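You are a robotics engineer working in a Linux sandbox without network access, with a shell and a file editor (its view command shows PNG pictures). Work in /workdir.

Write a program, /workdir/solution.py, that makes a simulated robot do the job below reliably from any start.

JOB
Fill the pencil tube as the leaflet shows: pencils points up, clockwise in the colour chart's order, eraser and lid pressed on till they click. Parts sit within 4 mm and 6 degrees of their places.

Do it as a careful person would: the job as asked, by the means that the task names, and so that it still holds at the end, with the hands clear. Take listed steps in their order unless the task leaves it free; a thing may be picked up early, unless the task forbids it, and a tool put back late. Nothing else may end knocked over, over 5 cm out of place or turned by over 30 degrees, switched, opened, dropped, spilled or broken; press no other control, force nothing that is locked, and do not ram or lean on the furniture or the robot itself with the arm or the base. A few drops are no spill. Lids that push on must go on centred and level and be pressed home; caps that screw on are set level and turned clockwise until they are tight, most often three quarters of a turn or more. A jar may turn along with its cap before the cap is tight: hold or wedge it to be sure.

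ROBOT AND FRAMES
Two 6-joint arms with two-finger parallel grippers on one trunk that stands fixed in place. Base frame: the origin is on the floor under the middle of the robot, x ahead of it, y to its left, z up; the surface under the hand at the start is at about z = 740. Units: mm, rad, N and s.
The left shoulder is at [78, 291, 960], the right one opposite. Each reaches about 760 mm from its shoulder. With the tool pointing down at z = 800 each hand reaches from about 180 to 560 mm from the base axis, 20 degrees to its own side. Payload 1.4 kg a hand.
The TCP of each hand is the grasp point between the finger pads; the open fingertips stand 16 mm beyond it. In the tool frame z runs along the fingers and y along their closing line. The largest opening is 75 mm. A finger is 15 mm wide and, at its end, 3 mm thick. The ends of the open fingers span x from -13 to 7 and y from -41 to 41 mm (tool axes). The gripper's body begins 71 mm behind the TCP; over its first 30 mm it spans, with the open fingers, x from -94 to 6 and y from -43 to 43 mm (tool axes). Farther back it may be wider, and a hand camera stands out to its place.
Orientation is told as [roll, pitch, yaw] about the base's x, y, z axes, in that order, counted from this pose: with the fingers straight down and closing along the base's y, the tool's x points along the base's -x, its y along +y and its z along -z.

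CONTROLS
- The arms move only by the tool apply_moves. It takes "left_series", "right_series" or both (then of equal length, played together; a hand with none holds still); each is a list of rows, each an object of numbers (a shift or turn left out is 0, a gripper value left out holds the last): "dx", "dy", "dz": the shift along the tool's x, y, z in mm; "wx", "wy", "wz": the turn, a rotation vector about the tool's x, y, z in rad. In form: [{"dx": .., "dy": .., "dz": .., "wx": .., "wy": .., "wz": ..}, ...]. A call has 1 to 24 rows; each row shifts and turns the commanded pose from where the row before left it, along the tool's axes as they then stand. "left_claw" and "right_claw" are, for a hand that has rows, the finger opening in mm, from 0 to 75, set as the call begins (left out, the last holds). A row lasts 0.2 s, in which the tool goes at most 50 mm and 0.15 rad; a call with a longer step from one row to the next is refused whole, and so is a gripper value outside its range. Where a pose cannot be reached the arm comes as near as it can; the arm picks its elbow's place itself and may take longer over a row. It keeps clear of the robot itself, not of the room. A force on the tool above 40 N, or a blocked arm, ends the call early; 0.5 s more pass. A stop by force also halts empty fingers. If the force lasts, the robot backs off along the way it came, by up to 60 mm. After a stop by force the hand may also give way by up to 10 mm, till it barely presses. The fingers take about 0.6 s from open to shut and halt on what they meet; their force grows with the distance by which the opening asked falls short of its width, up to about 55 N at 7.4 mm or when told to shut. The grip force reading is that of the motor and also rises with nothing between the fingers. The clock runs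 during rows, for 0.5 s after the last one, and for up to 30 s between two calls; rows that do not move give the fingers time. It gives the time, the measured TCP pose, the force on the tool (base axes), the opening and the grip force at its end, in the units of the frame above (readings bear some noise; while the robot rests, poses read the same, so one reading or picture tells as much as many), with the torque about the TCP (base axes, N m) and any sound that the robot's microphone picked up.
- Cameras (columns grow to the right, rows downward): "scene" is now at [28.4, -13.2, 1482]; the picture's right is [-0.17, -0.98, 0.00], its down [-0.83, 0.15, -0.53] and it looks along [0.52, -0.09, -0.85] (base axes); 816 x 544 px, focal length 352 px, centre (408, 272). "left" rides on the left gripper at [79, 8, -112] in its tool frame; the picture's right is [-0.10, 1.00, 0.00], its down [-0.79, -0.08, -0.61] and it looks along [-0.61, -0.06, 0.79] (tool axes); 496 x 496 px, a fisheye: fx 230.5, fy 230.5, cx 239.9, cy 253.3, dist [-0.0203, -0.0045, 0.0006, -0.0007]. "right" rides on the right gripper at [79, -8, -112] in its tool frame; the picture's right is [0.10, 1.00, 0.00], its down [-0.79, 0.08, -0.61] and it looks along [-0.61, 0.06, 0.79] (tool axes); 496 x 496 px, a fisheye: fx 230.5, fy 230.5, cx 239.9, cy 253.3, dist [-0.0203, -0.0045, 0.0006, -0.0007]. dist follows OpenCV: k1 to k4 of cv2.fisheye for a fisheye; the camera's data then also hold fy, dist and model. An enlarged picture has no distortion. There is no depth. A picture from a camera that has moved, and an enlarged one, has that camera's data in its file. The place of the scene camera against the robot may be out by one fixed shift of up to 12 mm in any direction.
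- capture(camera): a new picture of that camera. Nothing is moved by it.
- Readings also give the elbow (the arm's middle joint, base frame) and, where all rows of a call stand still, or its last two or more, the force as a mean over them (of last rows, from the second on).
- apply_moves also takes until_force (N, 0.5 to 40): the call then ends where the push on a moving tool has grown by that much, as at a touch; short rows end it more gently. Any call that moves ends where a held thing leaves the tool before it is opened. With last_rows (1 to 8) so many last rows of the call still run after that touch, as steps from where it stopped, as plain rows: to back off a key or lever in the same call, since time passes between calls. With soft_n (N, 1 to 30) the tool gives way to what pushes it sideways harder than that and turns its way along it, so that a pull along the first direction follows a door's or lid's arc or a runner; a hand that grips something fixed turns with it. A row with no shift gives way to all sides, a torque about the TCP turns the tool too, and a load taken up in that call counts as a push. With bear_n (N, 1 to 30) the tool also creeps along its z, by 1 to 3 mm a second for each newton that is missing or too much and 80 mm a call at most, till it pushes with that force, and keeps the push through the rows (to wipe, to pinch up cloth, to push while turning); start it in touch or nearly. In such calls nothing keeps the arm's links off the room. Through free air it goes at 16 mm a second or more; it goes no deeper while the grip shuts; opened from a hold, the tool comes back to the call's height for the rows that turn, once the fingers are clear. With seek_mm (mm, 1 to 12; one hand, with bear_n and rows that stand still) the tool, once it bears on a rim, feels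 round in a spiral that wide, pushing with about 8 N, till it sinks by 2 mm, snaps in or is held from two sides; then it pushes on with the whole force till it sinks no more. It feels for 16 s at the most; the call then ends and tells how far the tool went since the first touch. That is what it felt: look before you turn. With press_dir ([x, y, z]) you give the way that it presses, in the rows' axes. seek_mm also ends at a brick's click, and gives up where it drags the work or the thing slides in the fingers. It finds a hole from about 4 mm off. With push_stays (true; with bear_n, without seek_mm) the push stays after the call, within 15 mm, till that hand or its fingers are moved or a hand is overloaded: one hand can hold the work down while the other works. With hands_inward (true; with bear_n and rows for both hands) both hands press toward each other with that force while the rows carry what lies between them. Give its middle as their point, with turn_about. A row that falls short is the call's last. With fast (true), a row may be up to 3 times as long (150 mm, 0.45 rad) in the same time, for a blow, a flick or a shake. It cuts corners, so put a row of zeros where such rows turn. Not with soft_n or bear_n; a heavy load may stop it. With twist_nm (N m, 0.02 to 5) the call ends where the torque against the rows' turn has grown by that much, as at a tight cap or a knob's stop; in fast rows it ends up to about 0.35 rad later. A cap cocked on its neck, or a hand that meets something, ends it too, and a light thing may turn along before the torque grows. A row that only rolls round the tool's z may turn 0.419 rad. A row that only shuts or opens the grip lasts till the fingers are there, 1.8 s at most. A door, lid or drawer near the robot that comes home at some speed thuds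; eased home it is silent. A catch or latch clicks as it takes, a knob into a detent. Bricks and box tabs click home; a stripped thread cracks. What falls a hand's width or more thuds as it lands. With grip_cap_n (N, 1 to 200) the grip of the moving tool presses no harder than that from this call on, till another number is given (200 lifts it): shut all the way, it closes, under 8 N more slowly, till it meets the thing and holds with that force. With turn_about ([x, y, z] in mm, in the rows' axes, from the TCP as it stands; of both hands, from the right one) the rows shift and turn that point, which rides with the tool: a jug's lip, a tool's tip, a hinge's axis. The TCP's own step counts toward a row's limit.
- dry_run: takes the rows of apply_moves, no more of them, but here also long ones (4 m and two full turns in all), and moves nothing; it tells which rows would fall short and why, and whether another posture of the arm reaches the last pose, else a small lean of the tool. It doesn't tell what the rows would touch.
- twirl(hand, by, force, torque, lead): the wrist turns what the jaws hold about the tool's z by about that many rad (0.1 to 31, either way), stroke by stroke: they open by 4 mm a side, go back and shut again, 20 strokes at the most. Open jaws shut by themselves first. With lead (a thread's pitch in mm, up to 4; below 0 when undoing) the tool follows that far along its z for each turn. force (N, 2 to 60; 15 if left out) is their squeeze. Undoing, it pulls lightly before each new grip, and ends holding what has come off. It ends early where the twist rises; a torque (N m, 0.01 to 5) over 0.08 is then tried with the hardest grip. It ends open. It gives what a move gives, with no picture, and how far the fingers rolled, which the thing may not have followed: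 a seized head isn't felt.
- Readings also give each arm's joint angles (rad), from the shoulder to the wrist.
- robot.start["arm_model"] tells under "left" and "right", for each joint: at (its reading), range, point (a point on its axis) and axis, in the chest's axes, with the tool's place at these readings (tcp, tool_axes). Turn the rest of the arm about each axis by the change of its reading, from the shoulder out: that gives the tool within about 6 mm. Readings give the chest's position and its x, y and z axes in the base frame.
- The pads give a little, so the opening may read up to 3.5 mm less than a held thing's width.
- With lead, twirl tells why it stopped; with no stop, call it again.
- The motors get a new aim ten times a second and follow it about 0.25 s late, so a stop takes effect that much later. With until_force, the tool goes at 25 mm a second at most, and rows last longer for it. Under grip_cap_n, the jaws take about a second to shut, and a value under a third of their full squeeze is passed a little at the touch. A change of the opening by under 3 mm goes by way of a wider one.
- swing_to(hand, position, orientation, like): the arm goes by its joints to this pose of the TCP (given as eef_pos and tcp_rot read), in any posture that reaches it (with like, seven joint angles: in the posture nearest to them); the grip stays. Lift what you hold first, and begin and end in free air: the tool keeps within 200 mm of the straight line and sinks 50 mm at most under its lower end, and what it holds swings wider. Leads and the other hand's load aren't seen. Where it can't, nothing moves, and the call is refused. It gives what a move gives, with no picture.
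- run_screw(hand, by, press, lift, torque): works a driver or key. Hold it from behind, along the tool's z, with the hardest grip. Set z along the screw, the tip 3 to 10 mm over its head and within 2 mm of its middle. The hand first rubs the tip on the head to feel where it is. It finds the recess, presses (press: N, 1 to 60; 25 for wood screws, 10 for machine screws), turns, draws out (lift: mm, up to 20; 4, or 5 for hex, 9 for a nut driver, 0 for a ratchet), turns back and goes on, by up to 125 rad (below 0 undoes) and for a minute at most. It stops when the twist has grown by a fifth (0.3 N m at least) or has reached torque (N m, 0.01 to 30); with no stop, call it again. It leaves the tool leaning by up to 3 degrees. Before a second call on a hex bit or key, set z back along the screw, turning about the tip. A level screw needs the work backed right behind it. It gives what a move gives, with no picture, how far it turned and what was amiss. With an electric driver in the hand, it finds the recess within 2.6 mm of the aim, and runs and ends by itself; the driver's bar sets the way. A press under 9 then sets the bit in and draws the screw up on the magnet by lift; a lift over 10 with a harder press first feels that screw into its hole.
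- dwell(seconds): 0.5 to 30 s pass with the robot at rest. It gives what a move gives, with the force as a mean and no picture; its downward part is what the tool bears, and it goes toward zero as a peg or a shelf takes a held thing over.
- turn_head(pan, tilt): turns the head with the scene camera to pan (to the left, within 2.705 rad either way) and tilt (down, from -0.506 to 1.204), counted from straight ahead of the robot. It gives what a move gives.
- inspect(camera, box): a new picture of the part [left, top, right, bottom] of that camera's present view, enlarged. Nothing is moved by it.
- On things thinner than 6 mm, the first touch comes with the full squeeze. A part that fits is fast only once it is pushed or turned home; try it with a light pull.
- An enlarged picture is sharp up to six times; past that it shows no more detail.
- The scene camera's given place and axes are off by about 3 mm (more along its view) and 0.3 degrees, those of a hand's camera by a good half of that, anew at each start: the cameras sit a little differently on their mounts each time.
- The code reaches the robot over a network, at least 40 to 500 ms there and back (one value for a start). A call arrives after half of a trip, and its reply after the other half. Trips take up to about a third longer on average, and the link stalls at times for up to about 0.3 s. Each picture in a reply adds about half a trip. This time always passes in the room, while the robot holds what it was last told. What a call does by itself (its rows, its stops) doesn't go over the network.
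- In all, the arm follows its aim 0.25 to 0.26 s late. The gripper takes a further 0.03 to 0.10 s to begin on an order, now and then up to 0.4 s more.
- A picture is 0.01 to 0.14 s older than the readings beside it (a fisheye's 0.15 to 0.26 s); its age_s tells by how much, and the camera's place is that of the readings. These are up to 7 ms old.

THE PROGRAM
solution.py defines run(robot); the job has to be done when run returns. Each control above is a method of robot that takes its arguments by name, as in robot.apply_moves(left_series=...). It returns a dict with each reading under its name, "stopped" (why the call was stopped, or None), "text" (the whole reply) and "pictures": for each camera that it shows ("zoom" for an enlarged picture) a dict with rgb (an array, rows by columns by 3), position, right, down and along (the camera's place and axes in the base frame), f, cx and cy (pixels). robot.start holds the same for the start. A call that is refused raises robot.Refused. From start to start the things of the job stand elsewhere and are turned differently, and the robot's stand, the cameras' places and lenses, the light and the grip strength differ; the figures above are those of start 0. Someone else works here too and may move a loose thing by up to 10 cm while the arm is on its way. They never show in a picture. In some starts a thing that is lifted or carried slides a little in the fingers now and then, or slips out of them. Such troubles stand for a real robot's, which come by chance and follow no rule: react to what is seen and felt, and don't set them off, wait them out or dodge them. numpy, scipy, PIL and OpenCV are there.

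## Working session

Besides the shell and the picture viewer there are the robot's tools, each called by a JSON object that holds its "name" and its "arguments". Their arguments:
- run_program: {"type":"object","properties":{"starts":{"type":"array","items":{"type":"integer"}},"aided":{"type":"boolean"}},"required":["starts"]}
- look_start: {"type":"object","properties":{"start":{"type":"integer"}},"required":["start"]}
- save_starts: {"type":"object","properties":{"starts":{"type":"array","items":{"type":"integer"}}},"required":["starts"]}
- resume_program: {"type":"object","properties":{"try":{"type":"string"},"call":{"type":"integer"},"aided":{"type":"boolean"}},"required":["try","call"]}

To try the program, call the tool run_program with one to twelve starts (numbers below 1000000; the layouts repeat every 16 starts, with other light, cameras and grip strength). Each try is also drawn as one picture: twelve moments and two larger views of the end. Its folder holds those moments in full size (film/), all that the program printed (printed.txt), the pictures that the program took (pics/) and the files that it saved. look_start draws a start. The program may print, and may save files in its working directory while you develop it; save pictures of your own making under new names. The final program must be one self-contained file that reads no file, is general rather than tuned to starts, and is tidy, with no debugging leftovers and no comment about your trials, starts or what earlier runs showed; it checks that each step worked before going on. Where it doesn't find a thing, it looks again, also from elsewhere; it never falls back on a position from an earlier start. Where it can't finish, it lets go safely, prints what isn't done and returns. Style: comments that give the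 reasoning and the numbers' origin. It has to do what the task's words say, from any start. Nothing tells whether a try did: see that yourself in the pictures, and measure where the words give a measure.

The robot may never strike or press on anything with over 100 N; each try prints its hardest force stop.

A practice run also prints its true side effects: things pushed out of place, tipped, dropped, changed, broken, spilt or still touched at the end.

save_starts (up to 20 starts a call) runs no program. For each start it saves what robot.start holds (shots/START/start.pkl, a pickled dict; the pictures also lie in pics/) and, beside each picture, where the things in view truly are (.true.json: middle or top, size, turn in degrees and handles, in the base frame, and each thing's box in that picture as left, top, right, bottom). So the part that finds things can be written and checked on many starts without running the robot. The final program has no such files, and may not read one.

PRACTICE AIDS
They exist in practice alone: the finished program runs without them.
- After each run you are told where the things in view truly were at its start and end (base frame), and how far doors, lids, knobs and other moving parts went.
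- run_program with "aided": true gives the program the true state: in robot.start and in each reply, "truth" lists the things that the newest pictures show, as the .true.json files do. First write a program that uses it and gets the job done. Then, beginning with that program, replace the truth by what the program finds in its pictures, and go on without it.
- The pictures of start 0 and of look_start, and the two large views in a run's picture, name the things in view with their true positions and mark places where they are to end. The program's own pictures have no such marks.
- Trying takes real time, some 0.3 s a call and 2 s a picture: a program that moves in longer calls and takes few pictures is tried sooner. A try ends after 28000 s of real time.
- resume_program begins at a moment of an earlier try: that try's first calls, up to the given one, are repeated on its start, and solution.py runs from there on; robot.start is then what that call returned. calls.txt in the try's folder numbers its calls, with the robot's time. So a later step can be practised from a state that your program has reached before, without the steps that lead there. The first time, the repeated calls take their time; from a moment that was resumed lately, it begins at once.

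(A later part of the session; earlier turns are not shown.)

```bash
cd /workdir/dev; ls; wc -l parts/*.py; cat parts/0_head.py parts/1_arm.py parts/2_shapes.py
```

```text
__pycache__
an1.py
an2.py
an3.py
an4.py
an5.py
an6.py
base.py
bp.py
build.sh
bundle.py
cal.pkl
col.py
dat.py
droptest.py
ed.py
extra.json
fit0.py
geo1.py
geo2.py
geo3.py
geo4.py
h.py
ho.py
ho2.py
jd.py
jf.py
jp.py
jp2.py
jr.py
jv.py
kin0.py
mock.py
mont.py
parts
parts_019
parts_021
parts_023
pl.py
plot.py
pp.py
prof.py
rp.py
show.py
show2.py
sol.py
t1.py
t2.py
t3.py
t4.py
t5.py
t6.py
terr.py
tip.py
ts.py
unw.py
wrapper.py
  109 parts/0_head.py
  144 parts/1_arm.py
  132 parts/2_shapes.py
  180 parts/3_picture.py
  246 parts/4_world.py
  223 parts/5_rig.py
  200 parts/6_find.py
  547 parts/7_job.py
 1781 total
"""Fill the pencil tube as the leaflet shows.

Order of work: tube into the holder, insert into the tube, eraser onto the insert's pin,
ten pencils points up and clockwise in the chart's order, lid on.

The fits leave about a millimetre of play, while the arms' readings are off by several
millimetres and degrees. So one Kalman filter (World) holds the errors of the cameras and
arms together with the poses of all parts, and every picture corrects it by fitting the
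parts' known outlines to the picture's edges. The arms (Arm) are steered joint by joint
against their friction. Job holds the steps and their checks.

Units: mm, rad, N, s. Poses are 4 x 4 matrices; a twist is a shift and a rotation vector.
"""
import itertools
from collections import namedtuple
from contextlib import suppress
from functools import cached_property, partial

import cv2
import numpy as np
from scipy.ndimage import gaussian_filter1d
from scipy.optimize import linear_sum_assignment
from scipy.spatial import ConvexHull
from scipy.spatial.transform import Rotation

X, Y, Z = np.eye(3)
ZERO = np.zeros(3)
TABLE = 740.0  # height of the table top, from the task; it defines the estimate's heights


class Setback(Exception):
    """A step did not work; the step is tried again from its beginning."""


# ------------------------------------------------------------------ rigid motions

def unit(v):
    return v / (np.linalg.norm(v, axis=-1, keepdims=True) + 1e-12)


def frame(shift=ZERO, turn=ZERO):
    """The pose with this position and this rotation vector."""
    pose = np.eye(4)
    pose[:3, :3] = cv2.Rodrigues(np.asarray(turn, float))[0]
    pose[:3, 3] = shift
    return pose


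def from_axes(origin, x, y, z):
    return np.vstack([np.column_stack([x, y, z, origin]), [0, 0, 0, 1]])


def from_twist(twist):
    return frame(twist[:3], twist[3:])


def twist_of(pose):
    return np.concatenate([pose[:3, 3], cv2.Rodrigues(pose[:3, :3])[0].ravel()])


def inverse(pose):
    back = np.eye(4)
    back[:3, :3] = pose[:3, :3].T
    back[:3, 3] = -pose[:3, 3] @ pose[:3, :3]
    return back


def carry(pose, points):
    """Points given in a pose's axes, told in the axes that the pose is given in."""
    return points @ pose[:3, :3].T + pose[:3, 3]


def shifted(pose, shift):
    moved = pose.copy()
    moved[:3, 3] += shift
    return moved


def adjoint(pose):
    """Maps a small twist in a pose's own axes to the same motion in the outer axes."""
    matrix = np.zeros((6, 6))
    matrix[:3, :3] = matrix[3:, 3:] = pose[:3, :3]
    matrix[:3, 3:] = np.cross(pose[:3, 3], pose[:3, :3].T).T
    return matrix


def along(origin, axis, across=Z):
    """A pose whose z runs along axis and whose y lies as near to across as it can."""
    x = unit(np.cross(across, axis))
    return from_axes(origin, x, np.cross(axis, x), axis)


def hand_pose(position, heading, tilt):
    """The tool with a level closing line, leaning by tilt from straight down toward heading."""
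    return frame(position, Z * heading) @ frame(turn=Y * (np.pi - tilt))


def bearing(v):
    return np.arctan2(v[1], v[0])


def wrap(angle):
    return (angle + np.pi) % (2 * np.pi) - np.pi


def circle(radius, height, count):
    angles = 2 * np.pi * np.arange(count) / count
    return np.column_stack([radius * np.cos(angles), radius * np.sin(angles), np.full(count, height)])


# ------------------------------------------------------------------ the arms

# Joint axes, the links after them and the ranges, as robot.start["arm_model"] tells them.
# The last link ends at the TCP. Angles count as for the right arm; the left is its mirror.
AXES = np.array([Z, Y, Y, Y, X, Z])
LINKS = np.array([[20, 0, 0], [0, 0, 264], [-60, 0, 245], [0, 0, 74], [0, 0, 0], [44, 0, 166.3]])
LOWER = np.array([-2.583, -1.536, 0.3, -1.536, -1.536, -2.059])
UPPER = np.array([3.019, 2.059, 3.054, 1.536, 1.536, 2.059])

# A joint moves only once its aim is this far ahead (rad, measured in small steps).
FRICTION = np.array([0.006, 0.022, 0.016, 0.018, 0.010, 0.009])
# Torque per radian of aim beyond that (N m, measured by pressing on the table).
STIFFNESS = np.array([70.0, 65.0, 75.0, 13.0, 11.0, 10.0])
# The soft wrist joints trail the others by about 0.09 s, which is this part of a row.
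WRIST_LEAD = np.array([0, 0, 0, 0.45, 0.45, 0.45])


class Hull:
    """A convex piece of the robot: its faces for lines of sight, its skin for clearances."""

    def __init__(self, corners):
        corners = np.array(corners, float)
        faces = np.unique(ConvexHull(corners).equations.round(4), axis=0)
        self.faces = np.resize(faces, (12, 4))  # repeated to one length, so that hulls stack
        halves = [(a + b) / 2 for a, b in itertools.combinations(corners, 2)]
        self.skin = np.unique(np.vstack([corners, halves]), axis=0)


def block(*ranges):
    return Hull(list(itertools.product(*ranges)))


# Pieces by the link that carries them (6 is the tool), from the task's figures and pictures.
PIECES = [(1, block((-33, 33), (-35, 35), (-30, 290))),
          (2, block((-88, 28), (-34, 34), (-28, 70))),
          (2, block((-86, -34), (-27, 27), (70, 272))),
          (3, block((-70, 30), (-32, 32), (0, 102))),
          (6, block((-74, -14), (-30, 30), (-166, -95))),
          (6, block((-94, 6), (-46, 46), (-101, -70))),
          (6, block((-22, 75), (-12, 12), (-134, -120))),
          (6, block((70, 102), (-21, 21), (-137, -106)))]
# A finger is a wedge: (x, thickness, z) of its corners, with the pad's face at y = 0.
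FINGER = [(6.5, 3, 16), (-7.5, 3, 16), (10, 25, -69), (-89, 12, -69)]
FINGERS = {side: Hull([(x, side * y, z) for x, thick, z in FINGER for y in (0, thick)])
           for side in (1, -1)}
HAND = np.vstack([hull.skin for link, hull in PIECES if link == 6])
# The robot keeps its hands out of these blocks (found with dry_run): beam, chest and shoulders.
TRUNK = [block((-200, 160), (-440, 440), (0, 850)), block((-200, 125), (-385, 385), (850, 1040))]


def chain(q):
    """Poses of the six links and of the tool, seen from the shoulder."""
    poses, pose, link = [], np.eye(4), ZERO
    for axis, angle, next_link in zip(AXES, q, LINKS):
        pose = pose @ frame(link, axis * angle)
        poses.append(pose)
        link = next_link
    return poses + [pose @ frame(link)]


def joints_for(pose):
    """Joint angles (elbow up) for a tool pose seen from the shoulder; None if too far."""
    wrist = carry(pose, -LINKS[5])
    swivel = bearing(wrist)
    rest = frame(turn=-Z * swivel) @ pose
    sway, pitch = -np.arcsin(np.clip(rest[1, 2], -1, 1)), np.arctan2(rest[0, 2], rest[2, 2])
    roll = bearing((frame(turn=-X * sway) @ frame(turn=-Y * pitch) @ rest)[:, 0])
    out = np.hypot(*wrist[:2]) - LINKS[0, 0] - LINKS[3, 2] * np.sin(pitch)
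    up = wrist[2] - LINKS[3, 2] * np.cos(pitch)
    upper, fore = LINKS[1, 2], np.linalg.norm(LINKS[2])
    cosine = (out ** 2 + up ** 2 - upper ** 2 - fore ** 2) / (2 * upper * fore)
    if abs(cosine) > 1:
        return None
    bend = np.arccos(cosine)
    shoulder = np.arctan2(out, up) - np.arctan2(fore * np.sin(bend), upper + fore * cosine)
    elbow = bend + np.arctan2(-LINKS[2, 0], LINKS[2, 2])
    return np.array([swivel, shoulder, elbow, wrap(pitch - shoulder - elbow), sway, roll])


def room_left(q):
    """How far the joint that is nearest to an end of its range can still turn."""
    return -1.0 if q is None else min((q - LOWER).min(), (UPPER - q).min())


class Arm:
    """What is read from one arm and what it was told."""

    def __init__(self, side, reply):
        self.side = side
        self.outward = 1 if side == "left" else -1
        self.shoulder = frame([60, 300 * self.outward, 960])
        self.read(reply)
        self.aim = self.q.copy()
        self.last_way = np.zeros(6)  # the way each joint last moved
        self.opening = self.width
        self.slack = {1: FRICTION.copy(), -1: FRICTION.copy()}  # learnt anew as the arm moves
        self.holds, self.parked = None, False

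    def read(self, reply):
        roll, pitch, yaw = reply[self.side + "_tcp_rot"]
        pose = (frame(reply[self.side + "_eef_pos"], Z * yaw) @ frame(turn=Y * pitch)
                @ frame(turn=X * roll) @ frame(turn=Y * np.pi))
        self.q = joints_for(inverse(self.shoulder) @ pose)
        self.posture = list(reply[self.side + "_joint angles"])
        self.width = reply[self.side + "_width"]
        self.force = np.array(reply[self.side + "_force"])

    def trunk_gap(self, q):
        """How far the hand is from the trunk at these readings."""
        hand = carry(self.shoulder @ chain(q)[-1], HAND)
        return min((hand @ hull.faces[:, :3].T + hull.faces[:, 3]).max(1).min() for hull in TRUNK)

    def rows_through(self, aims):
        """Rows of apply_moves that take the commanded pose through these joint angles."""
        poses = [chain(q)[-1] for q in [self.aim] + list(aims)]
        return [dict(zip(("dx", "dy", "dz", "wx", "wy", "wz"), twist_of(inverse(a) @ b).tolist()))
                for a, b in zip(poses, poses[1:])]

    def ahead(self, step):
        """How far the aim has to lead each joint for it to move the way of step."""
        return np.where(step > 0, self.slack[1], -self.slack[-1])

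    def learn(self, step):
        """After a free move, the aim's lead on each moved joint is its friction there."""
        for way, slack in self.slack.items():
            moved = step * way > 0
            lead = np.clip(way * (self.aim - self.q), 0.1 * FRICTION, 2.2 * FRICTION)
            slack[moved] += 0.7 * (lead - slack)[moved]


def between(a, b, stride, swing=0.125):
    """Even steps in the joints from a to b, in which the tool goes stride and turns swing at most."""
    count = 1
    while True:
        path = np.linspace(a, b, count + 1)
        poses = [chain(q)[-1] for q in path]
        steps = np.array([twist_of(inverse(p) @ r) for p, r in zip(poses, poses[1:])])
        excess = max(np.linalg.norm(steps[:, :3], axis=1).max() / stride,
                     np.linalg.norm(steps[:, 3:], axis=1).max() / swing)
        if excess <= 1:
            return list(path[1:])
        count = int(np.ceil(count * excess))


# ------------------------------------------------------------------ the parts

Outline = namedtuple("Outline", "points tangents outward spins")
SMOOTH, LINE = 0, 1  # a profile's corner shows only against the background, or always


class Shape:
    """A part that is round about its z axis, with z = 0 at its foot.

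    profiles: runs of (radius, height, SMOOTH or LINE), outward along the underside, then up
    shells:   (inner radius, outer radius, foot, top) of what is solid and cannot be seen through
    clear:    further shells, which can be seen through
    paints:   (colour, points that show this colour from any side)
    marks:    circles (middle, radius) off the axis, which tell how the part is turned
    loose_edge: by how much the true outline may be wider or narrower all round
    pitch:    the distance between the points on long flanks
    """

    def __init__(self, profiles, shells, paints, clear=(), marks=(), loose_edge=0.03, pitch=12):
        self.profiles = [np.array(profile, float) for profile in profiles]
        self.shells = np.array(shells, float)
        self.paints = [(colour, np.array(points, float)) for colour, points in paints]
        self.marks, self.loose_edge, self.pitch = marks, loose_edge, pitch
        self.solids = np.array([*shells, *clear], float)
        self.radius, self.height = self.solids[:, 1].max(), self.solids[:, 3].max()
        self.skin = np.vstack([circle(outer, z, int(outer / 2) + 3) for _, outer, foot, top in self.solids
                               for z in np.linspace(foot, top, int((top - foot) // 15) + 2)])

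    def outline(self, eye):
        """Points on the lines that the part shows to an eye at this place, hidden or not."""
        rows = [row for profile in self.profiles for row in self.profile_lines(profile, eye)]
        for middle, radius in self.marks:
            if unit(eye - middle)[2] > 0.15:  # edge on, any straight line would pass for them
                rows += [(middle + radius * out, np.cross(Z, out), ZERO, middle) for out in circle(1, 0, 8)]
        return Outline(*np.array(rows).transpose(1, 0, 2))

    def profile_lines(self, profile, eye):
        toward, distance = unit(eye * [1, 1, 0]), np.hypot(*eye[:2])
        sideways = np.cross(Z, toward)
        corners = profile[:, :2]
        normals = unit(np.diff(corners, axis=0)[:, ::-1] * [1, -1])
        # A band of the surface faces the eye where slope * cos(angle from the eye's side) > least.
        slope = normals[:, 0] * distance
        least = normals[:, 0] * corners[:-1, 0] - normals[:, 1] * (eye[2] - corners[:-1, 1])
        for k in np.flatnonzero(abs(least) < slope):  # bands that turn away: straight flanks
            cosine, run = least[k] / slope[k], corners[k + 1] - corners[k]
            length = np.linalg.norm(run)
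            count = int(min(length / 1.5, 4 + length / self.pitch))
            for side in (1, -1):
                out = toward * cosine + sideways * side * np.sqrt(1 - cosine ** 2)
                for r, z in corners[k] + run * (np.arange(count)[:, None] + 0.5) / max(count, 1):
                    yield (out * r + Z * z, unit(out * run[0] + Z * run[1]),
                           out * normals[k, 0] + Z * normals[k, 1], ZERO)
        for k, (r, z, kind) in enumerate(profile[1:-1]):  # corners: arcs, with more points on wide ones
            count = 2 * int(4 * np.sqrt(r))
            angles = 2 * np.pi * (np.arange(count) + 0.5) / count
            before, after = slope[k:k + 2, None] * np.cos(angles) > least[k:k + 2, None]
            brink, normal = before != after, unit(normals[k] + normals[k + 1])
            outs = np.outer(np.cos(angles), toward) + np.outer(np.sin(angles), sideways)
            rounds = np.outer(np.cos(angles), sideways) - np.outer(np.sin(angles), toward)
            for i in np.flatnonzero(brink | (before & (kind == LINE))):
                yield outs[i] * r + Z * z, rounds[i], (outs[i] * normal[0] + Z * normal[1]) * brink[i], ZERO

    def hides(self, points, eye, margin):
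        """Which points (own axes) lie behind the part, grown by margin, as seen from eye."""
        inner, outer, foot, top = (self.shells + margin * np.array([-1, 1, -1, 1])).T[:, :, None]
        ray = eye - points
        rise = np.where(abs(ray[:, 2]) < 1e-6, 1e-6, ray[:, 2])
        first, last = np.sort(np.clip([(foot - points[:, 2]) / rise, (top - points[:, 2]) / rise], 0, 1), axis=0)
        nearest = -(points[:, :2] * ray[:, :2]).sum(1) / ((ray[:, :2] ** 2).sum(1) + 1e-9)
        at_first, at_last, at_nearest = (np.linalg.norm(points[:, :2] + t[..., None] * ray[:, :2], axis=-1)
                                         for t in (first, last, np.clip(nearest, first, last)))
        return ((last > first) & (at_nearest < outer) & (np.maximum(at_first, at_last) > inner)).any(0)

    def distance(self, points):
        """The least distance of points (own axes) from the part, taken as solid."""
        _, outer, foot, top = self.solids.T[:, :, None]
        beside = np.hypot(points[:, 0], points[:, 1]) - outer
        beyond = np.maximum(foot - points[:, 2], points[:, 2] - top)
        return np.hypot(np.maximum(beside, 0), np.maximum(beyond, 0)).min()


def on_axis(*heights):
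    return [(0, 0, z) for z in heights]


# Colours as red, green and blue over those of the table's wood in the same camera, which
# takes out the light and the camera's cast. All sizes were measured in enlarged pictures.
COLOURS = {"red": (0.9, 0.31, 0.34), "orange": (1.1, 0.69, 0.31), "yellow": (1.12, 1.1, 0.27),
           "green": (0.31, 0.85, 0.51), "teal": (0.21, 0.9, 1.18), "blue": (0.27, 0.47, 1.35),
           "purple": (0.54, 0.39, 1.1), "pink": (1.1, 0.73, 1.24), "brown": (0.52, 0.4, 0.34),
           "black": (0.23, 0.27, 0.31), "stone": (0.64, 0.8, 1.05), "card": (0.98, 0.65, 0.26),
           "ivory": (0.97, 1.09, 1.3), "rubber": (0.59, 1.05, 1.02), "cedar": (1.05, 1.05, 1.03),
           "wood": (1.0, 1.0, 1.0)}
# Clockwise from above, as the colour chart prints them and as steps 5 to 7 of the leaflet list them.
PENCILS = ("red", "orange", "yellow", "green", "teal", "blue", "purple", "pink", "brown", "black")
HOLES = circle(18.6, 79.8, 10)  # the holes' mouths in the insert, anticlockwise

SHAPES = {
    "holder": Shape([[(0, 0, SMOOTH), (57.5, 0, SMOOTH), (57.5, 26.1, SMOOTH), (56.3, 28.9, SMOOTH),
                      (53.5, 30, SMOOTH), (30.7, 30, LINE), (29.9, 27, SMOOTH), (29.9, 9.4, LINE),
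                      (0, 9.4, SMOOTH)]],
                    [(30.7, 57.5, 0, 27), (30.7, 55, 27, 30)], [("stone", circle(44, 30, 12))]),
    "tube": Shape([[(0, 0, SMOOTH), (28.6, 0, SMOOTH), (28.6, 62.6, LINE), (28.6, 65.6, LINE),
                    (28.6, 68, SMOOTH), (27.0, 68, SMOOTH), (27.0, 88, SMOOTH), (25.6, 88, LINE),
                    (25.6, 2, SMOOTH)]],
                  [(25.6, 28.6, 0, 68), (25.6, 27.0, 68, 88), (0, 25.6, 0, 2)],
                  [("card", circle(26.6, 80, 12))]),
    "insert": Shape([[(0, 0, SMOOTH), (24.8, 0, SMOOTH), (24.8, 79.8, LINE), (6.05, 79.8, SMOOTH),
                      (6.05, 104, SMOOTH), (2.6, 104, SMOOTH), (2.6, 111, SMOOTH), (1.6, 112, SMOOTH),
                      (0, 112, SMOOTH)]],
                    [(0, 24.8, 0, 79.8), (0, 6.05, 79.8, 104), (0, 2.6, 104, 112)],
                    [("ivory", on_axis(10, 20, 30, 40, 85, 92, 99))],
                    marks=[(hole, 5.55) for hole in HOLES]),
    "eraser": Shape([[(0, 0, SMOOTH), (7.7, 0, SMOOTH), (8.5, 0.8, SMOOTH), (8.5, 21.5, SMOOTH),
                      (7.8, 23.3, SMOOTH), (6.0, 24, SMOOTH), (0, 24, SMOOTH)]],
                    [(0, 8.5, 0, 22), (0, 7, 22, 24)], [("rubber", on_axis(2, 7, 12, 17, 22))]),
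    "lid": Shape([[(27.3, 0.4, SMOOTH), (29.2, 0.4, SMOOTH), (29.2, 5.3, LINE), (29.2, 6, SMOOTH)],
                  [(29.3, 113, SMOOTH), (29.3, 114, LINE), (29.3, 122, SMOOTH), (25.4, 122, LINE),
                   (25.4, 120, SMOOTH)]],
                 [(27.3, 29.2, 0.4, 5.3), (25.4, 29.3, 114, 122)], [("card", circle(27.3, 120, 12))],
                 clear=[(27.3, 29.3, 5.3, 114)]),
}
# A pencil is six-sided, 7 mm over the flats and 8 over the corners, so its flanks are loose.
SHAPES.update({
    name: Shape([[(0, 0, SMOOTH), (2.8, 0, SMOOTH), (3.7, 0.9, SMOOTH), (3.7, 156.8, LINE),
                  (0.4, 175, SMOOTH), (0, 175, SMOOTH)]],
                [(0, 3.8, 0, 157), (0, 0.5, 157, 175)],
                [(name, on_axis(*np.linspace(4, 152, 12))), ("cedar", on_axis(162, 166))],
                loose_edge=0.25, pitch=7) for name in PENCILS})
```

```bash
cd /workdir/dev; cat parts/3_picture.py parts/4_world.py
```

```text
# ------------------------------------------------------------------ pictures

DIRECTIONS = 8  # edge directions that are told apart in the coarse search


def colour_features(tint):
    """Hue and brightness of colours, scaled so that shading moves them by about 1."""
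    total = tint.sum(-1, keepdims=True) + 0.05
    return np.concatenate([tint / total / 0.07, np.log(total) / 0.6], axis=-1)


class Picture:
    """One picture, with its lens and the maps that the outline search reads."""

    def __init__(self, camera, data, wood=None):
        self.camera = camera
        self.pose = from_axes(data["position"], data["right"], data["down"], data["along"])
        self.pose = from_twist(twist_of(self.pose))  # the axes come rounded: square them up
        self.focal, self.centre = data["f"], np.array([data["cx"], data["cy"]])
        self.fisheye = data["dist"] if data.get("model") == "fisheye" else None
        self.rgb = data["rgb"].astype(np.float32)
        self.size = np.array(self.rgb.shape[1::-1])
        self.wood = self.wood_colour() if wood is None else wood
        self.likenesses = {}

    def project(self, points):
        """Pixels of points given in the camera's axes."""
        across, depth = points[..., :2], np.maximum(points[..., 2:], 1)
        if self.fisheye is None:
            return across * (self.focal / depth) + self.centre
        radius = np.linalg.norm(across, axis=-1, keepdims=True) + 1e-9
        angle = np.arctan2(radius, depth)
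        bent = angle * np.polyval([*self.fisheye[::-1], 1], angle ** 2)
        return across * (self.focal * bent / radius) + self.centre

    def cells(self, points):
        """Columns and rows of the pixels nearest to points given in the camera's axes."""
        pixels = np.moveaxis(self.project(points), -1, 0)
        return [np.clip(values + 0.5, 0, size - 1).astype(int) for values, size in zip(pixels, self.size)]

    def like(self, colour, points):
        """0 to 1 for points in the camera's axes: how like this colour the picture is there."""
        x, y = self.cells(points)
        return self.likeness(colour)[y, x] / 255

    def shows(self, points, border=4):
        """Which points (camera's axes) fall into the picture; a fisheye ends 61 degrees out."""
        pixels = self.project(points)
        inside = ((pixels > border) & (pixels < self.size - 1 - border)).all(-1)
        return inside & (unit(points)[..., 2] > np.cos(np.radians(61)))

    def sample(self, pixels):
        return cv2.remap(self.rgb, pixels.astype(np.float32), None, cv2.INTER_LINEAR,
                         borderMode=cv2.BORDER_REPLICATE)

    def wood_colour(self):
        """The usual colour among the warm, moderately saturated spots of the table in view."""
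        spots = carry(inverse(self.pose), table_grid(10))
        colours = self.sample(self.project(spots[self.shows(spots)])[None])[0] + 1
        steps = -np.diff(np.log(colours), axis=1)
        return np.median(colours[((steps > 0.1) & (steps < 0.65)).all(1)], axis=0)

    @cached_property
    def features(self):
        return colour_features(cv2.GaussianBlur(self.rgb, (0, 0), 0.6) / self.wood)

    def likeness(self, colour):
        """Map of how like this colour the pixels are, 0 to 255."""
        if colour not in self.likenesses:
            gap = self.features - colour_features(np.float32(COLOURS[colour]))
            self.likenesses[colour] = (255 * np.exp(-0.5 * np.einsum("ijk,ijk->ij", gap, gap))).astype(np.uint8)
        return self.likenesses[colour]

    @cached_property
    def edge_maps(self):
        """For each direction, a map of how clearly an edge runs that way, 0 to 255."""
        smooth = cv2.GaussianBlur(self.rgb, (0, 0), 0.8)
        dx, dy = (cv2.Sobel(smooth, -1, *order, scale=1 / 8) for order in ((1, 0), (0, 1)))
        xx, yy, xy = (np.einsum("ijk,ijk->ij", a, b) for a, b in ((dx, dx), (dy, dy), (dx, dy)))
        scale = 1 / (xx + yy + self.faint ** 2)
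        plus, cross = (xx - yy) * scale, 2 * xy * scale  # the gradient's doubled angle
        doubled = 2 * np.pi * np.arange(DIRECTIONS) / DIRECTIONS
        return [cv2.addWeighted(plus, 400 * np.cos(a), cross, 400 * np.sin(a), -145, dtype=cv2.CV_8U)
                for a in doubled]

    @property
    def faint(self):
        """The gradient (levels per pixel) that the wood's grain and the noise reach."""
        return 0.018 * self.wood.mean()

    def edges_near(self, pixels, normals, reach):
        """For each pixel the offset along its normal to the likeliest edge, and its clearness."""
        offsets = np.arange(-np.ceil(reach) - 2, np.ceil(reach) + 2.1, 0.5)
        line = pixels[:, None] + offsets[:, None] * normals[:, None]
        tangents = (normals[:, ::-1] * [1, -1])[:, None]
        strip = np.mean([self.sample(line + k * tangents) for k in (-1.5, 0, 1.5)], axis=0)
        slope = 2 * np.linalg.norm(gaussian_filter1d(strip, 1.4, axis=1, order=1), axis=2)
        before, here, after = slope[:, :-2], slope[:, 1:-1], slope[:, 2:]
        peak = (here >= before) & (here > after) & (abs(offsets[1:-1]) <= reach)
        best = np.argmax(peak * here * np.exp(-(offsets[1:-1] / reach) ** 2), axis=1)
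        peak, before, here, after = (a[np.arange(len(best)), best] for a in (peak, before, here, after))
        between_samples = 0.25 * (before - after) / np.minimum(before - 2 * here + after, -1e-6)
        return ((offsets[1:-1][best] + between_samples) * peak,
                peak * here ** 2 / (here ** 2 + self.faint ** 2))


def table_grid(step):
    """Spots on the table wherever an arm could work, out to 780 mm from a shoulder."""
    x, y = np.meshgrid(np.arange(230, 800, step), np.arange(-720, 560, step))
    spots = np.column_stack([x.ravel(), y.ravel(), np.full(x.size, TABLE)])
    return spots[np.hypot(spots[:, 0] - 60, abs(spots[:, 1]) - 300) < 780]


def point_motions(outline):
    """How each outline point moves with a twist of its part; turning a round part moves none."""
    motions = np.zeros((len(outline.points), 3, 6))
    motions[:, :, :3] = np.eye(3)
    for k, (axis, arms) in enumerate(zip((X, Y, Z), (outline.points, outline.points, outline.spins))):
        motions[:, :, 3 + k] = np.cross(axis, arms)
    return motions


def in_picture(picture, pose, outline):
    """Pixels and unit normals of an outline, and the normal shifts per twist and per swelling."""
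    points = carry(pose, outline.points)
    pixels = picture.project(points)
    per_mm = np.stack([picture.project(points + 0.1 * axis) - pixels for axis in pose[:3, :3].T], axis=-1) / 0.1
    normals = unit(np.einsum("nij,nj->ni", per_mm, outline.tangents))[:, ::-1] * [1, -1]
    across = np.einsum("ni,nij->nj", normals, per_mm)
    swelling = np.sign((across * outline.outward).sum(1)) * np.linalg.norm(across, axis=1)
    return pixels, normals, np.einsum("nj,njk->nk", across, point_motions(outline)), swelling


class Template:
    """A part's outline and paint at one pose, to be scored at many poses near it."""

    def __init__(self, picture, pose, outline, paints):
        _, normals, self.shifts, _ = in_picture(picture, pose, outline)
        direction = np.round(np.arctan2(normals[:, 1], normals[:, 0]) * DIRECTIONS / np.pi) % DIRECTIONS
        self.picture = picture
        self.maps = picture.edge_maps + [picture.likeness(colour) for colour, _ in paints]
        self.layers = np.concatenate([direction] + [np.full(len(spots), DIRECTIONS + k)
                                                    for k, (_, spots) in enumerate(paints)]).astype(int)
        points = np.vstack([outline.points] + [spots for _, spots in paints])
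        painted = self.layers >= DIRECTIONS
        self.weights = np.where(painted, 0.3 / max(painted.sum(), 1), 0.7 / len(normals)) / 255
        spins = np.vstack([outline.spins, np.zeros((painted.sum(), 3))])
        self.points = carry(pose, points)
        self.motions = pose[:3, :3] @ point_motions(Outline(points, None, None, spins))

    def scores(self, twists, leeway):
        """0 to 1 for each twist, letting every point miss by up to leeway pixels."""
        moved = self.points + (twists @ self.motions.reshape(-1, 6).T).reshape(len(twists), -1, 3)
        x, y = self.picture.cells(moved)
        left, top = max(x.min() - leeway, 0), max(y.min() - leeway, 0)
        window = np.s_[top:y.max() + leeway + 1, left:x.max() + leeway + 1]
        brush = np.ones((2 * leeway + 1,) * 2, np.uint8)
        maps = np.array([cv2.dilate(layer[window], brush) for layer in self.maps])
        return maps[self.layers, y - top, x - left] @ self.weights

    def search(self, covariance, count=1500):
        """The best twist within a covariance: a swarm of trials, drawn ever closer together."""
        random = np.random.default_rng(0)
        root = np.linalg.cholesky(covariance)
        modes = root @ np.linalg.svd(self.shifts @ root, full_matrices=False)[2].T
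        sweep = np.percentile(abs(self.shifts @ modes), 95, axis=0) + 1e-9  # pixels per sigma
        leeway = 1
        while np.prod(np.maximum(2.5 * sweep / leeway, 1)) > count:
            leeway = int(leeway * 1.3) + 1
        count = int(np.clip(20 * np.prod(np.maximum(2.5 * sweep / leeway, 1)), 200, count))
        trials = 1.4 * random.standard_normal((count, len(sweep)))
        while True:
            merit = self.scores(trials @ modes.T, leeway) - 0.004 * (trials ** 2).sum(1)
            best = trials[np.argsort(-merit)[:count // 12]]
            if leeway == 0:
                return modes @ best[0]
            scatter = np.minimum(0.6 * leeway / sweep, 0.5) * random.standard_normal((11, *best.shape))
            trials, leeway = np.vstack([best, *(best + scatter)]), leeway // 2


# ------------------------------------------------------------------ the estimate

def spread(shift, turn):
    """Standard deviations of a twist, each half given as one number or as three."""
    return np.concatenate([np.broadcast_to(shift, 3), np.broadcast_to(turn, 3)]).astype(float)


# What is left of an arm's error beyond its base and joint offsets, and over how much
# joint travel (rad) that rest changes; fitted to hand pictures of parts at known places.
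PLAY, PLAY_TRAVEL = spread(1.5, 0.005), 0.6
# No single picture is trusted beyond this, for the errors of the shapes and of the edges.
FIT_FLOOR = spread(0.12, 0.002)
# Neighbouring edge points err alike, so a whole outline counts as so many free points at most.
FREE_POINTS = 32

TRAY_RIM = 10.0  # the trays are not tracked, so everything keeps above their rims
TRUNK_MARGIN = 15.0  # an aim leads the hand by up to 7 mm, and steering strays as far again

Fit = namedtuple("Fit", "name camera quality paint count twist covariance prior gain start")


class World:
    """Kalman filter over a tree of frames: arms, tools, cameras and parts.

    Each frame is its parent's pose times a nominal offset times a small unknown twist.
    A tool's nominal offset comes from the joint readings plus unknown joint offsets.
    """

    def __init__(self, arms, pictures):
        self.arms = arms
        names = ["scene", *SHAPES] + [side + piece for side in arms
                                      for piece in ("", " base", " joints", " tool")]
        self.slot = {name: slice(6 * k, 6 * k + 6) for k, name in enumerate(names)}
        self.state = np.zeros(6 * len(names))
        self.covariance = np.zeros((len(self.state),) * 2)
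        self.parent, self.offset = {}, {}
        # Camera errors are the task's figures; the arms' were fitted to hand pictures.
        self.attach("scene", None, pictures["scene"].pose, spread(6, 0.006))
        for side, arm in arms.items():
            self.attach(side + " base", None, arm.shoulder, spread(4, 0.018))
            self.attach(side + " joints", None, np.eye(4), spread(0.022, 0.022))
            self.attach(side + " tool", side + " base", np.eye(4), PLAY)
            self.attach(side, side + " tool", pictures[side].pose, spread(1.7, 0.003))
            self.offset[side] = inverse(arm.shoulder @ chain(arm.q)[-1]) @ pictures[side].pose

    @property
    def parts(self):
        return [name for name in SHAPES if self.knows(name)]

    def knows(self, name):
        return name is None or (name in self.parent and self.knows(self.parent[name]))

    def pose(self, name):
        if name is None:
            return np.eye(4)
        if name.endswith(" tool"):
            return self.links(self.arms[name[:-5]])[-1]
        return self.pose(self.parent[name]) @ self.offset[name] @ from_twist(self.state[self.slot[name]])

    def relative(self, name, other):
        return inverse(self.pose(other)) @ self.pose(name)

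    def links(self, arm, q=None):
        """True poses of an arm's links and tool at its present or at other joint readings."""
        base = self.pose(arm.side + " base")
        angles = (arm.q if q is None else q) + self.state[self.slot[arm.side + " joints"]]
        poses = [base @ link for link in chain(angles)]
        poses[-1] = poses[-1] @ from_twist(self.state[self.slot[arm.side + " tool"]])
        return poses

    def joints(self, arm, pose):
        """The joint readings at which the tool truly has this pose, or None."""
        play = from_twist(self.state[self.slot[arm.side + " tool"]])
        q = joints_for(inverse(self.pose(arm.side + " base")) @ pose @ inverse(play))
        return None if q is None else q - self.state[self.slot[arm.side + " joints"]]

    def joint_motions(self, arm, about=ZERO):
        """The twist about a point that each joint gives the tool, as columns."""
        links = np.array(self.links(arm)[:6])
        axes = np.einsum("kij,kj->ki", links[:, :3, :3], AXES)
        return np.hstack([np.cross(axes, about - links[:, :3, 3]), axes]).T

    def sensitivity(self, name):
        """How a frame moves, as a twist about the base's origin, with each unknown."""
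        if name is None:
            return np.zeros((6, len(self.state)))
        matrix = self.sensitivity(self.parent[name])
        matrix[:, self.slot[name]] = adjoint(self.pose(name))
        if name.endswith(" tool"):
            matrix[:, self.slot[name[:-5] + " joints"]] = self.joint_motions(self.arms[name[:-5]])
        return matrix

    def doubt(self, name, other):
        """Covariance of a frame's pose against another's, in its own axes, and its sensitivity."""
        matrix = adjoint(inverse(self.pose(name))) @ (self.sensitivity(name) - self.sensitivity(other))
        return matrix @ self.covariance @ matrix.T, matrix

    def attach(self, name, parent, pose, deviations, about=None):
        """Start a frame afresh at a pose, riding on parent."""
        slot = self.slot[name]
        self.parent[name], self.offset[name] = parent, inverse(self.pose(parent)) @ pose
        self.state[slot] = self.covariance[slot] = self.covariance[:, slot] = 0
        self.loosen(name, deviations, about)

    def loosen(self, name, deviations, about=None):
        """Allow for an unseen motion, told in the frame's own axes or in those of about."""
        root = np.diag(deviations)
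        if about is not None:
            root = adjoint(inverse(self.pose(name)) @ about) @ root
        self.covariance[self.slot[name], self.slot[name]] += root @ root.T

    def forget(self, name):
        self.parent.pop(name, None)

    def travelled(self, arm, step):
        """An arm has moved: what was known of its play fades."""
        kept, slot = np.exp(-np.linalg.norm(step) / PLAY_TRAVEL), self.slot[arm.side + " tool"]
        self.state[slot] *= kept
        self.covariance[slot] *= kept
        self.covariance[:, slot] *= kept
        self.loosen(arm.side + " tool", PLAY * np.sqrt(1 - kept ** 2))
        # The first joint has 0.003 rad of backlash each way, which its reading does not show.
        self.loosen(arm.side + " joints", np.eye(6)[0] * min(abs(step[0]), 0.002))

    # -- what is in the way

    def pieces(self, arm, q=None, opening=None):
        """Poses and hulls of an arm's pieces."""
        links = self.links(arm, q)
        half = (arm.width if opening is None else opening) / 2
        return ([(links[k], hull) for k, hull in PIECES]
                + [(links[-1] @ frame(Y * side * half), hull) for side, hull in FINGERS.items()])

    def obstacles(self, arm, ignore=()):
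        """Points on the parts and on the other arm, which an arm has to keep away from."""
        points = [carry(self.pose(name), SHAPES[name].skin) for name in self.parts
                  if name != arm.holds and name not in ignore]
        for other in self.arms.values():
            if other is not arm:
                points += [carry(pose, hull.skin) for pose, hull in self.pieces(other)]
        return np.vstack(points)

    def clearance(self, arm, q, obstacles, opening=None, coarse=True):
        """The least distance of an arm from the obstacles, the table and the trunk.

        Coarse moves also have to keep the load clear, and the fingertips off the table.
        """
        pieces = self.pieces(arm, q, opening)[2:]
        faces = np.vstack([hull.faces @ inverse(pose) for pose, hull in pieces])
        gaps = (obstacles @ faces[:, :3].T + faces[:, 3]).reshape(len(obstacles), len(pieces), -1).max(-1)
        low = [carry(pose, hull.skin)[:, 2].min() for pose, hull in pieces[:None if coarse else -2]]
        gap = min(gaps.min(), min(low) - TABLE - TRAY_RIM, arm.trunk_gap(q) - TRUNK_MARGIN)
        if arm.holds and coarse:
            shape = SHAPES[arm.holds]
            pose = self.links(arm, q)[-1] @ self.relative(arm.holds, arm.side + " tool")
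            gap = min(gap, shape.distance(carry(inverse(pose), obstacles)),
                      carry(pose, shape.skin)[:, 2].min() - TABLE - TRAY_RIM)
        return gap

    def blinds(self, camera):
        """A test for points that the robot or another part hides from a camera."""
        eye, faces = self.pose(camera)[:3, 3], []
        for arm in self.arms.values():
            margin = 1.5 if arm.side == camera else 4  # a hand's own fingers are known best
            faces += [hull.faces @ inverse(pose) - [0, 0, 0, margin] for pose, hull in self.pieces(arm)]
        faces = np.array([f for f in faces if (f @ [*eye, 1]).max() > 0])  # not the camera's own case
        at_eye = faces @ [*eye, 1]
        parts = {name: inverse(self.pose(name)) for name in self.parts}

        def hidden(points, own):
            at_point = np.einsum("hfk,nk->nhf", faces[..., :3], points) + faces[..., 3]
            crossing = at_point / (at_point - at_eye + 1e-9)
            enters = np.where(at_point > 0, np.where(at_eye > 0, 2, crossing), 0).max(-1)
            leaves = np.where(at_eye > 0, np.where(at_point > 0, -1, crossing), 1).min(-1)
            mask = (enters < leaves).any(-1)
            for name, back in parts.items():
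                if name != own:
                    mask |= SHAPES[name].hides(carry(back, points), carry(back, eye), 0.8)
            return mask
        return hidden

    # -- measuring

    def visible(self, picture, name, pose, hidden):
        """The outline and the paint of a part at a pose (camera's axes) that a picture can show."""
        shape, eye, camera = SHAPES[name], inverse(pose)[:3, 3], self.pose(picture.camera)

        def seen(points):
            return picture.shows(carry(pose, points)) & ~hidden(carry(camera @ pose, points), name)

        outline = shape.outline(eye)
        keep = seen(outline.points) & ~shape.hides(outline.points, eye, -0.5)
        paints = [(colour, spots[seen(spots)]) for colour, spots in shape.paints]
        return Outline(*(a[keep] for a in outline)), paints

    def fit(self, picture, name):
        """Fit a part's outline to a picture without changing the estimate; None if out of sight."""
        start = self.relative(name, picture.camera)
        prior, matrix = self.doubt(name, picture.camera)
        prior += np.diag(FIT_FLOOR ** 2)
        hidden = self.blinds(picture.camera)
        outline, paints = self.visible(picture, name, start, hidden)
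        if len(outline.points) < 10:
            return None
        twist = Template(picture, start, outline, paints).search(prior)
        # The seventh unknown is a swelling of the whole outline, by blur or by a pencil's roll.
        unknown, stiffness = np.append(twist, 0), np.zeros((7, 7))
        stiffness[:6, :6] = np.linalg.inv(prior)
        for reach in (3.0, 2.0):
            pose = start @ from_twist(unknown[:6])
            outline, paints = self.visible(picture, name, pose, hidden)
            if len(outline.points) < 10:
                return None
            pixels, normals, shifts, swelling = in_picture(picture, pose, outline)
            per_mm = np.linalg.norm(shifts[:, :3], axis=1).mean()
            loose = SHAPES[name].loose_edge
            stiffness[6, 6] = 1 / (loose ** 2 + (0.1 / per_mm) ** 2)
            slopes = np.column_stack([shifts, swelling])
            swollen = pixels + normals * (swelling * unknown[6])[:, None]
            offsets, clearness = picture.edges_near(swollen, normals, reach + (0.1 + loose) * per_mm)
            wanted, tolerance = offsets + slopes @ unknown, 0.6 + 0.08 * per_mm
            for widening in (3, 2, 1.4, 1, 1):
                misses = (wanted - slopes @ unknown) / (tolerance * widening)
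                weights = clearness / (1 + misses ** 2) ** 2
                weights /= 1 + weights.sum() / FREE_POINTS
                normal = stiffness + slopes.T * weights @ slopes / tolerance ** 2
                unknown = np.linalg.solve(normal, slopes.T * weights @ wanted / tolerance ** 2)
        quality = np.mean(clearness * (abs(wanted - slopes @ unknown) < 1.3 * tolerance))
        colour, spots = paints[0]
        paint = picture.like(colour, carry(pose, spots)).mean() if len(spots) else 0.25
        if self.parent[name] is None:  # a loose thing may be mistaken for another
            quality *= np.interp(paint, (0, 0.25), (0.5, 1))
        gain = self.covariance @ matrix.T @ stiffness[:6, :6]
        return Fit(name, picture.camera, quality, paint, len(pixels), unknown[:6],
                   np.linalg.inv(normal)[:6, :6], prior, gain, start)

    def accept(self, fit):
        """Take a fit into the estimate. A second step makes up for the curvature of large turns."""
        matrix = self.doubt(fit.name, fit.camera)[1]
        goal = fit.start @ from_twist(matrix @ fit.gain @ fit.twist)
        self.state += fit.gain @ fit.twist
        self.state += fit.gain @ twist_of(inverse(self.relative(fit.name, fit.camera)) @ goal)
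        self.covariance -= fit.gain @ (fit.prior - fit.covariance) @ fit.gain.T
        self.covariance = (self.covariance + self.covariance.T) / 2
```

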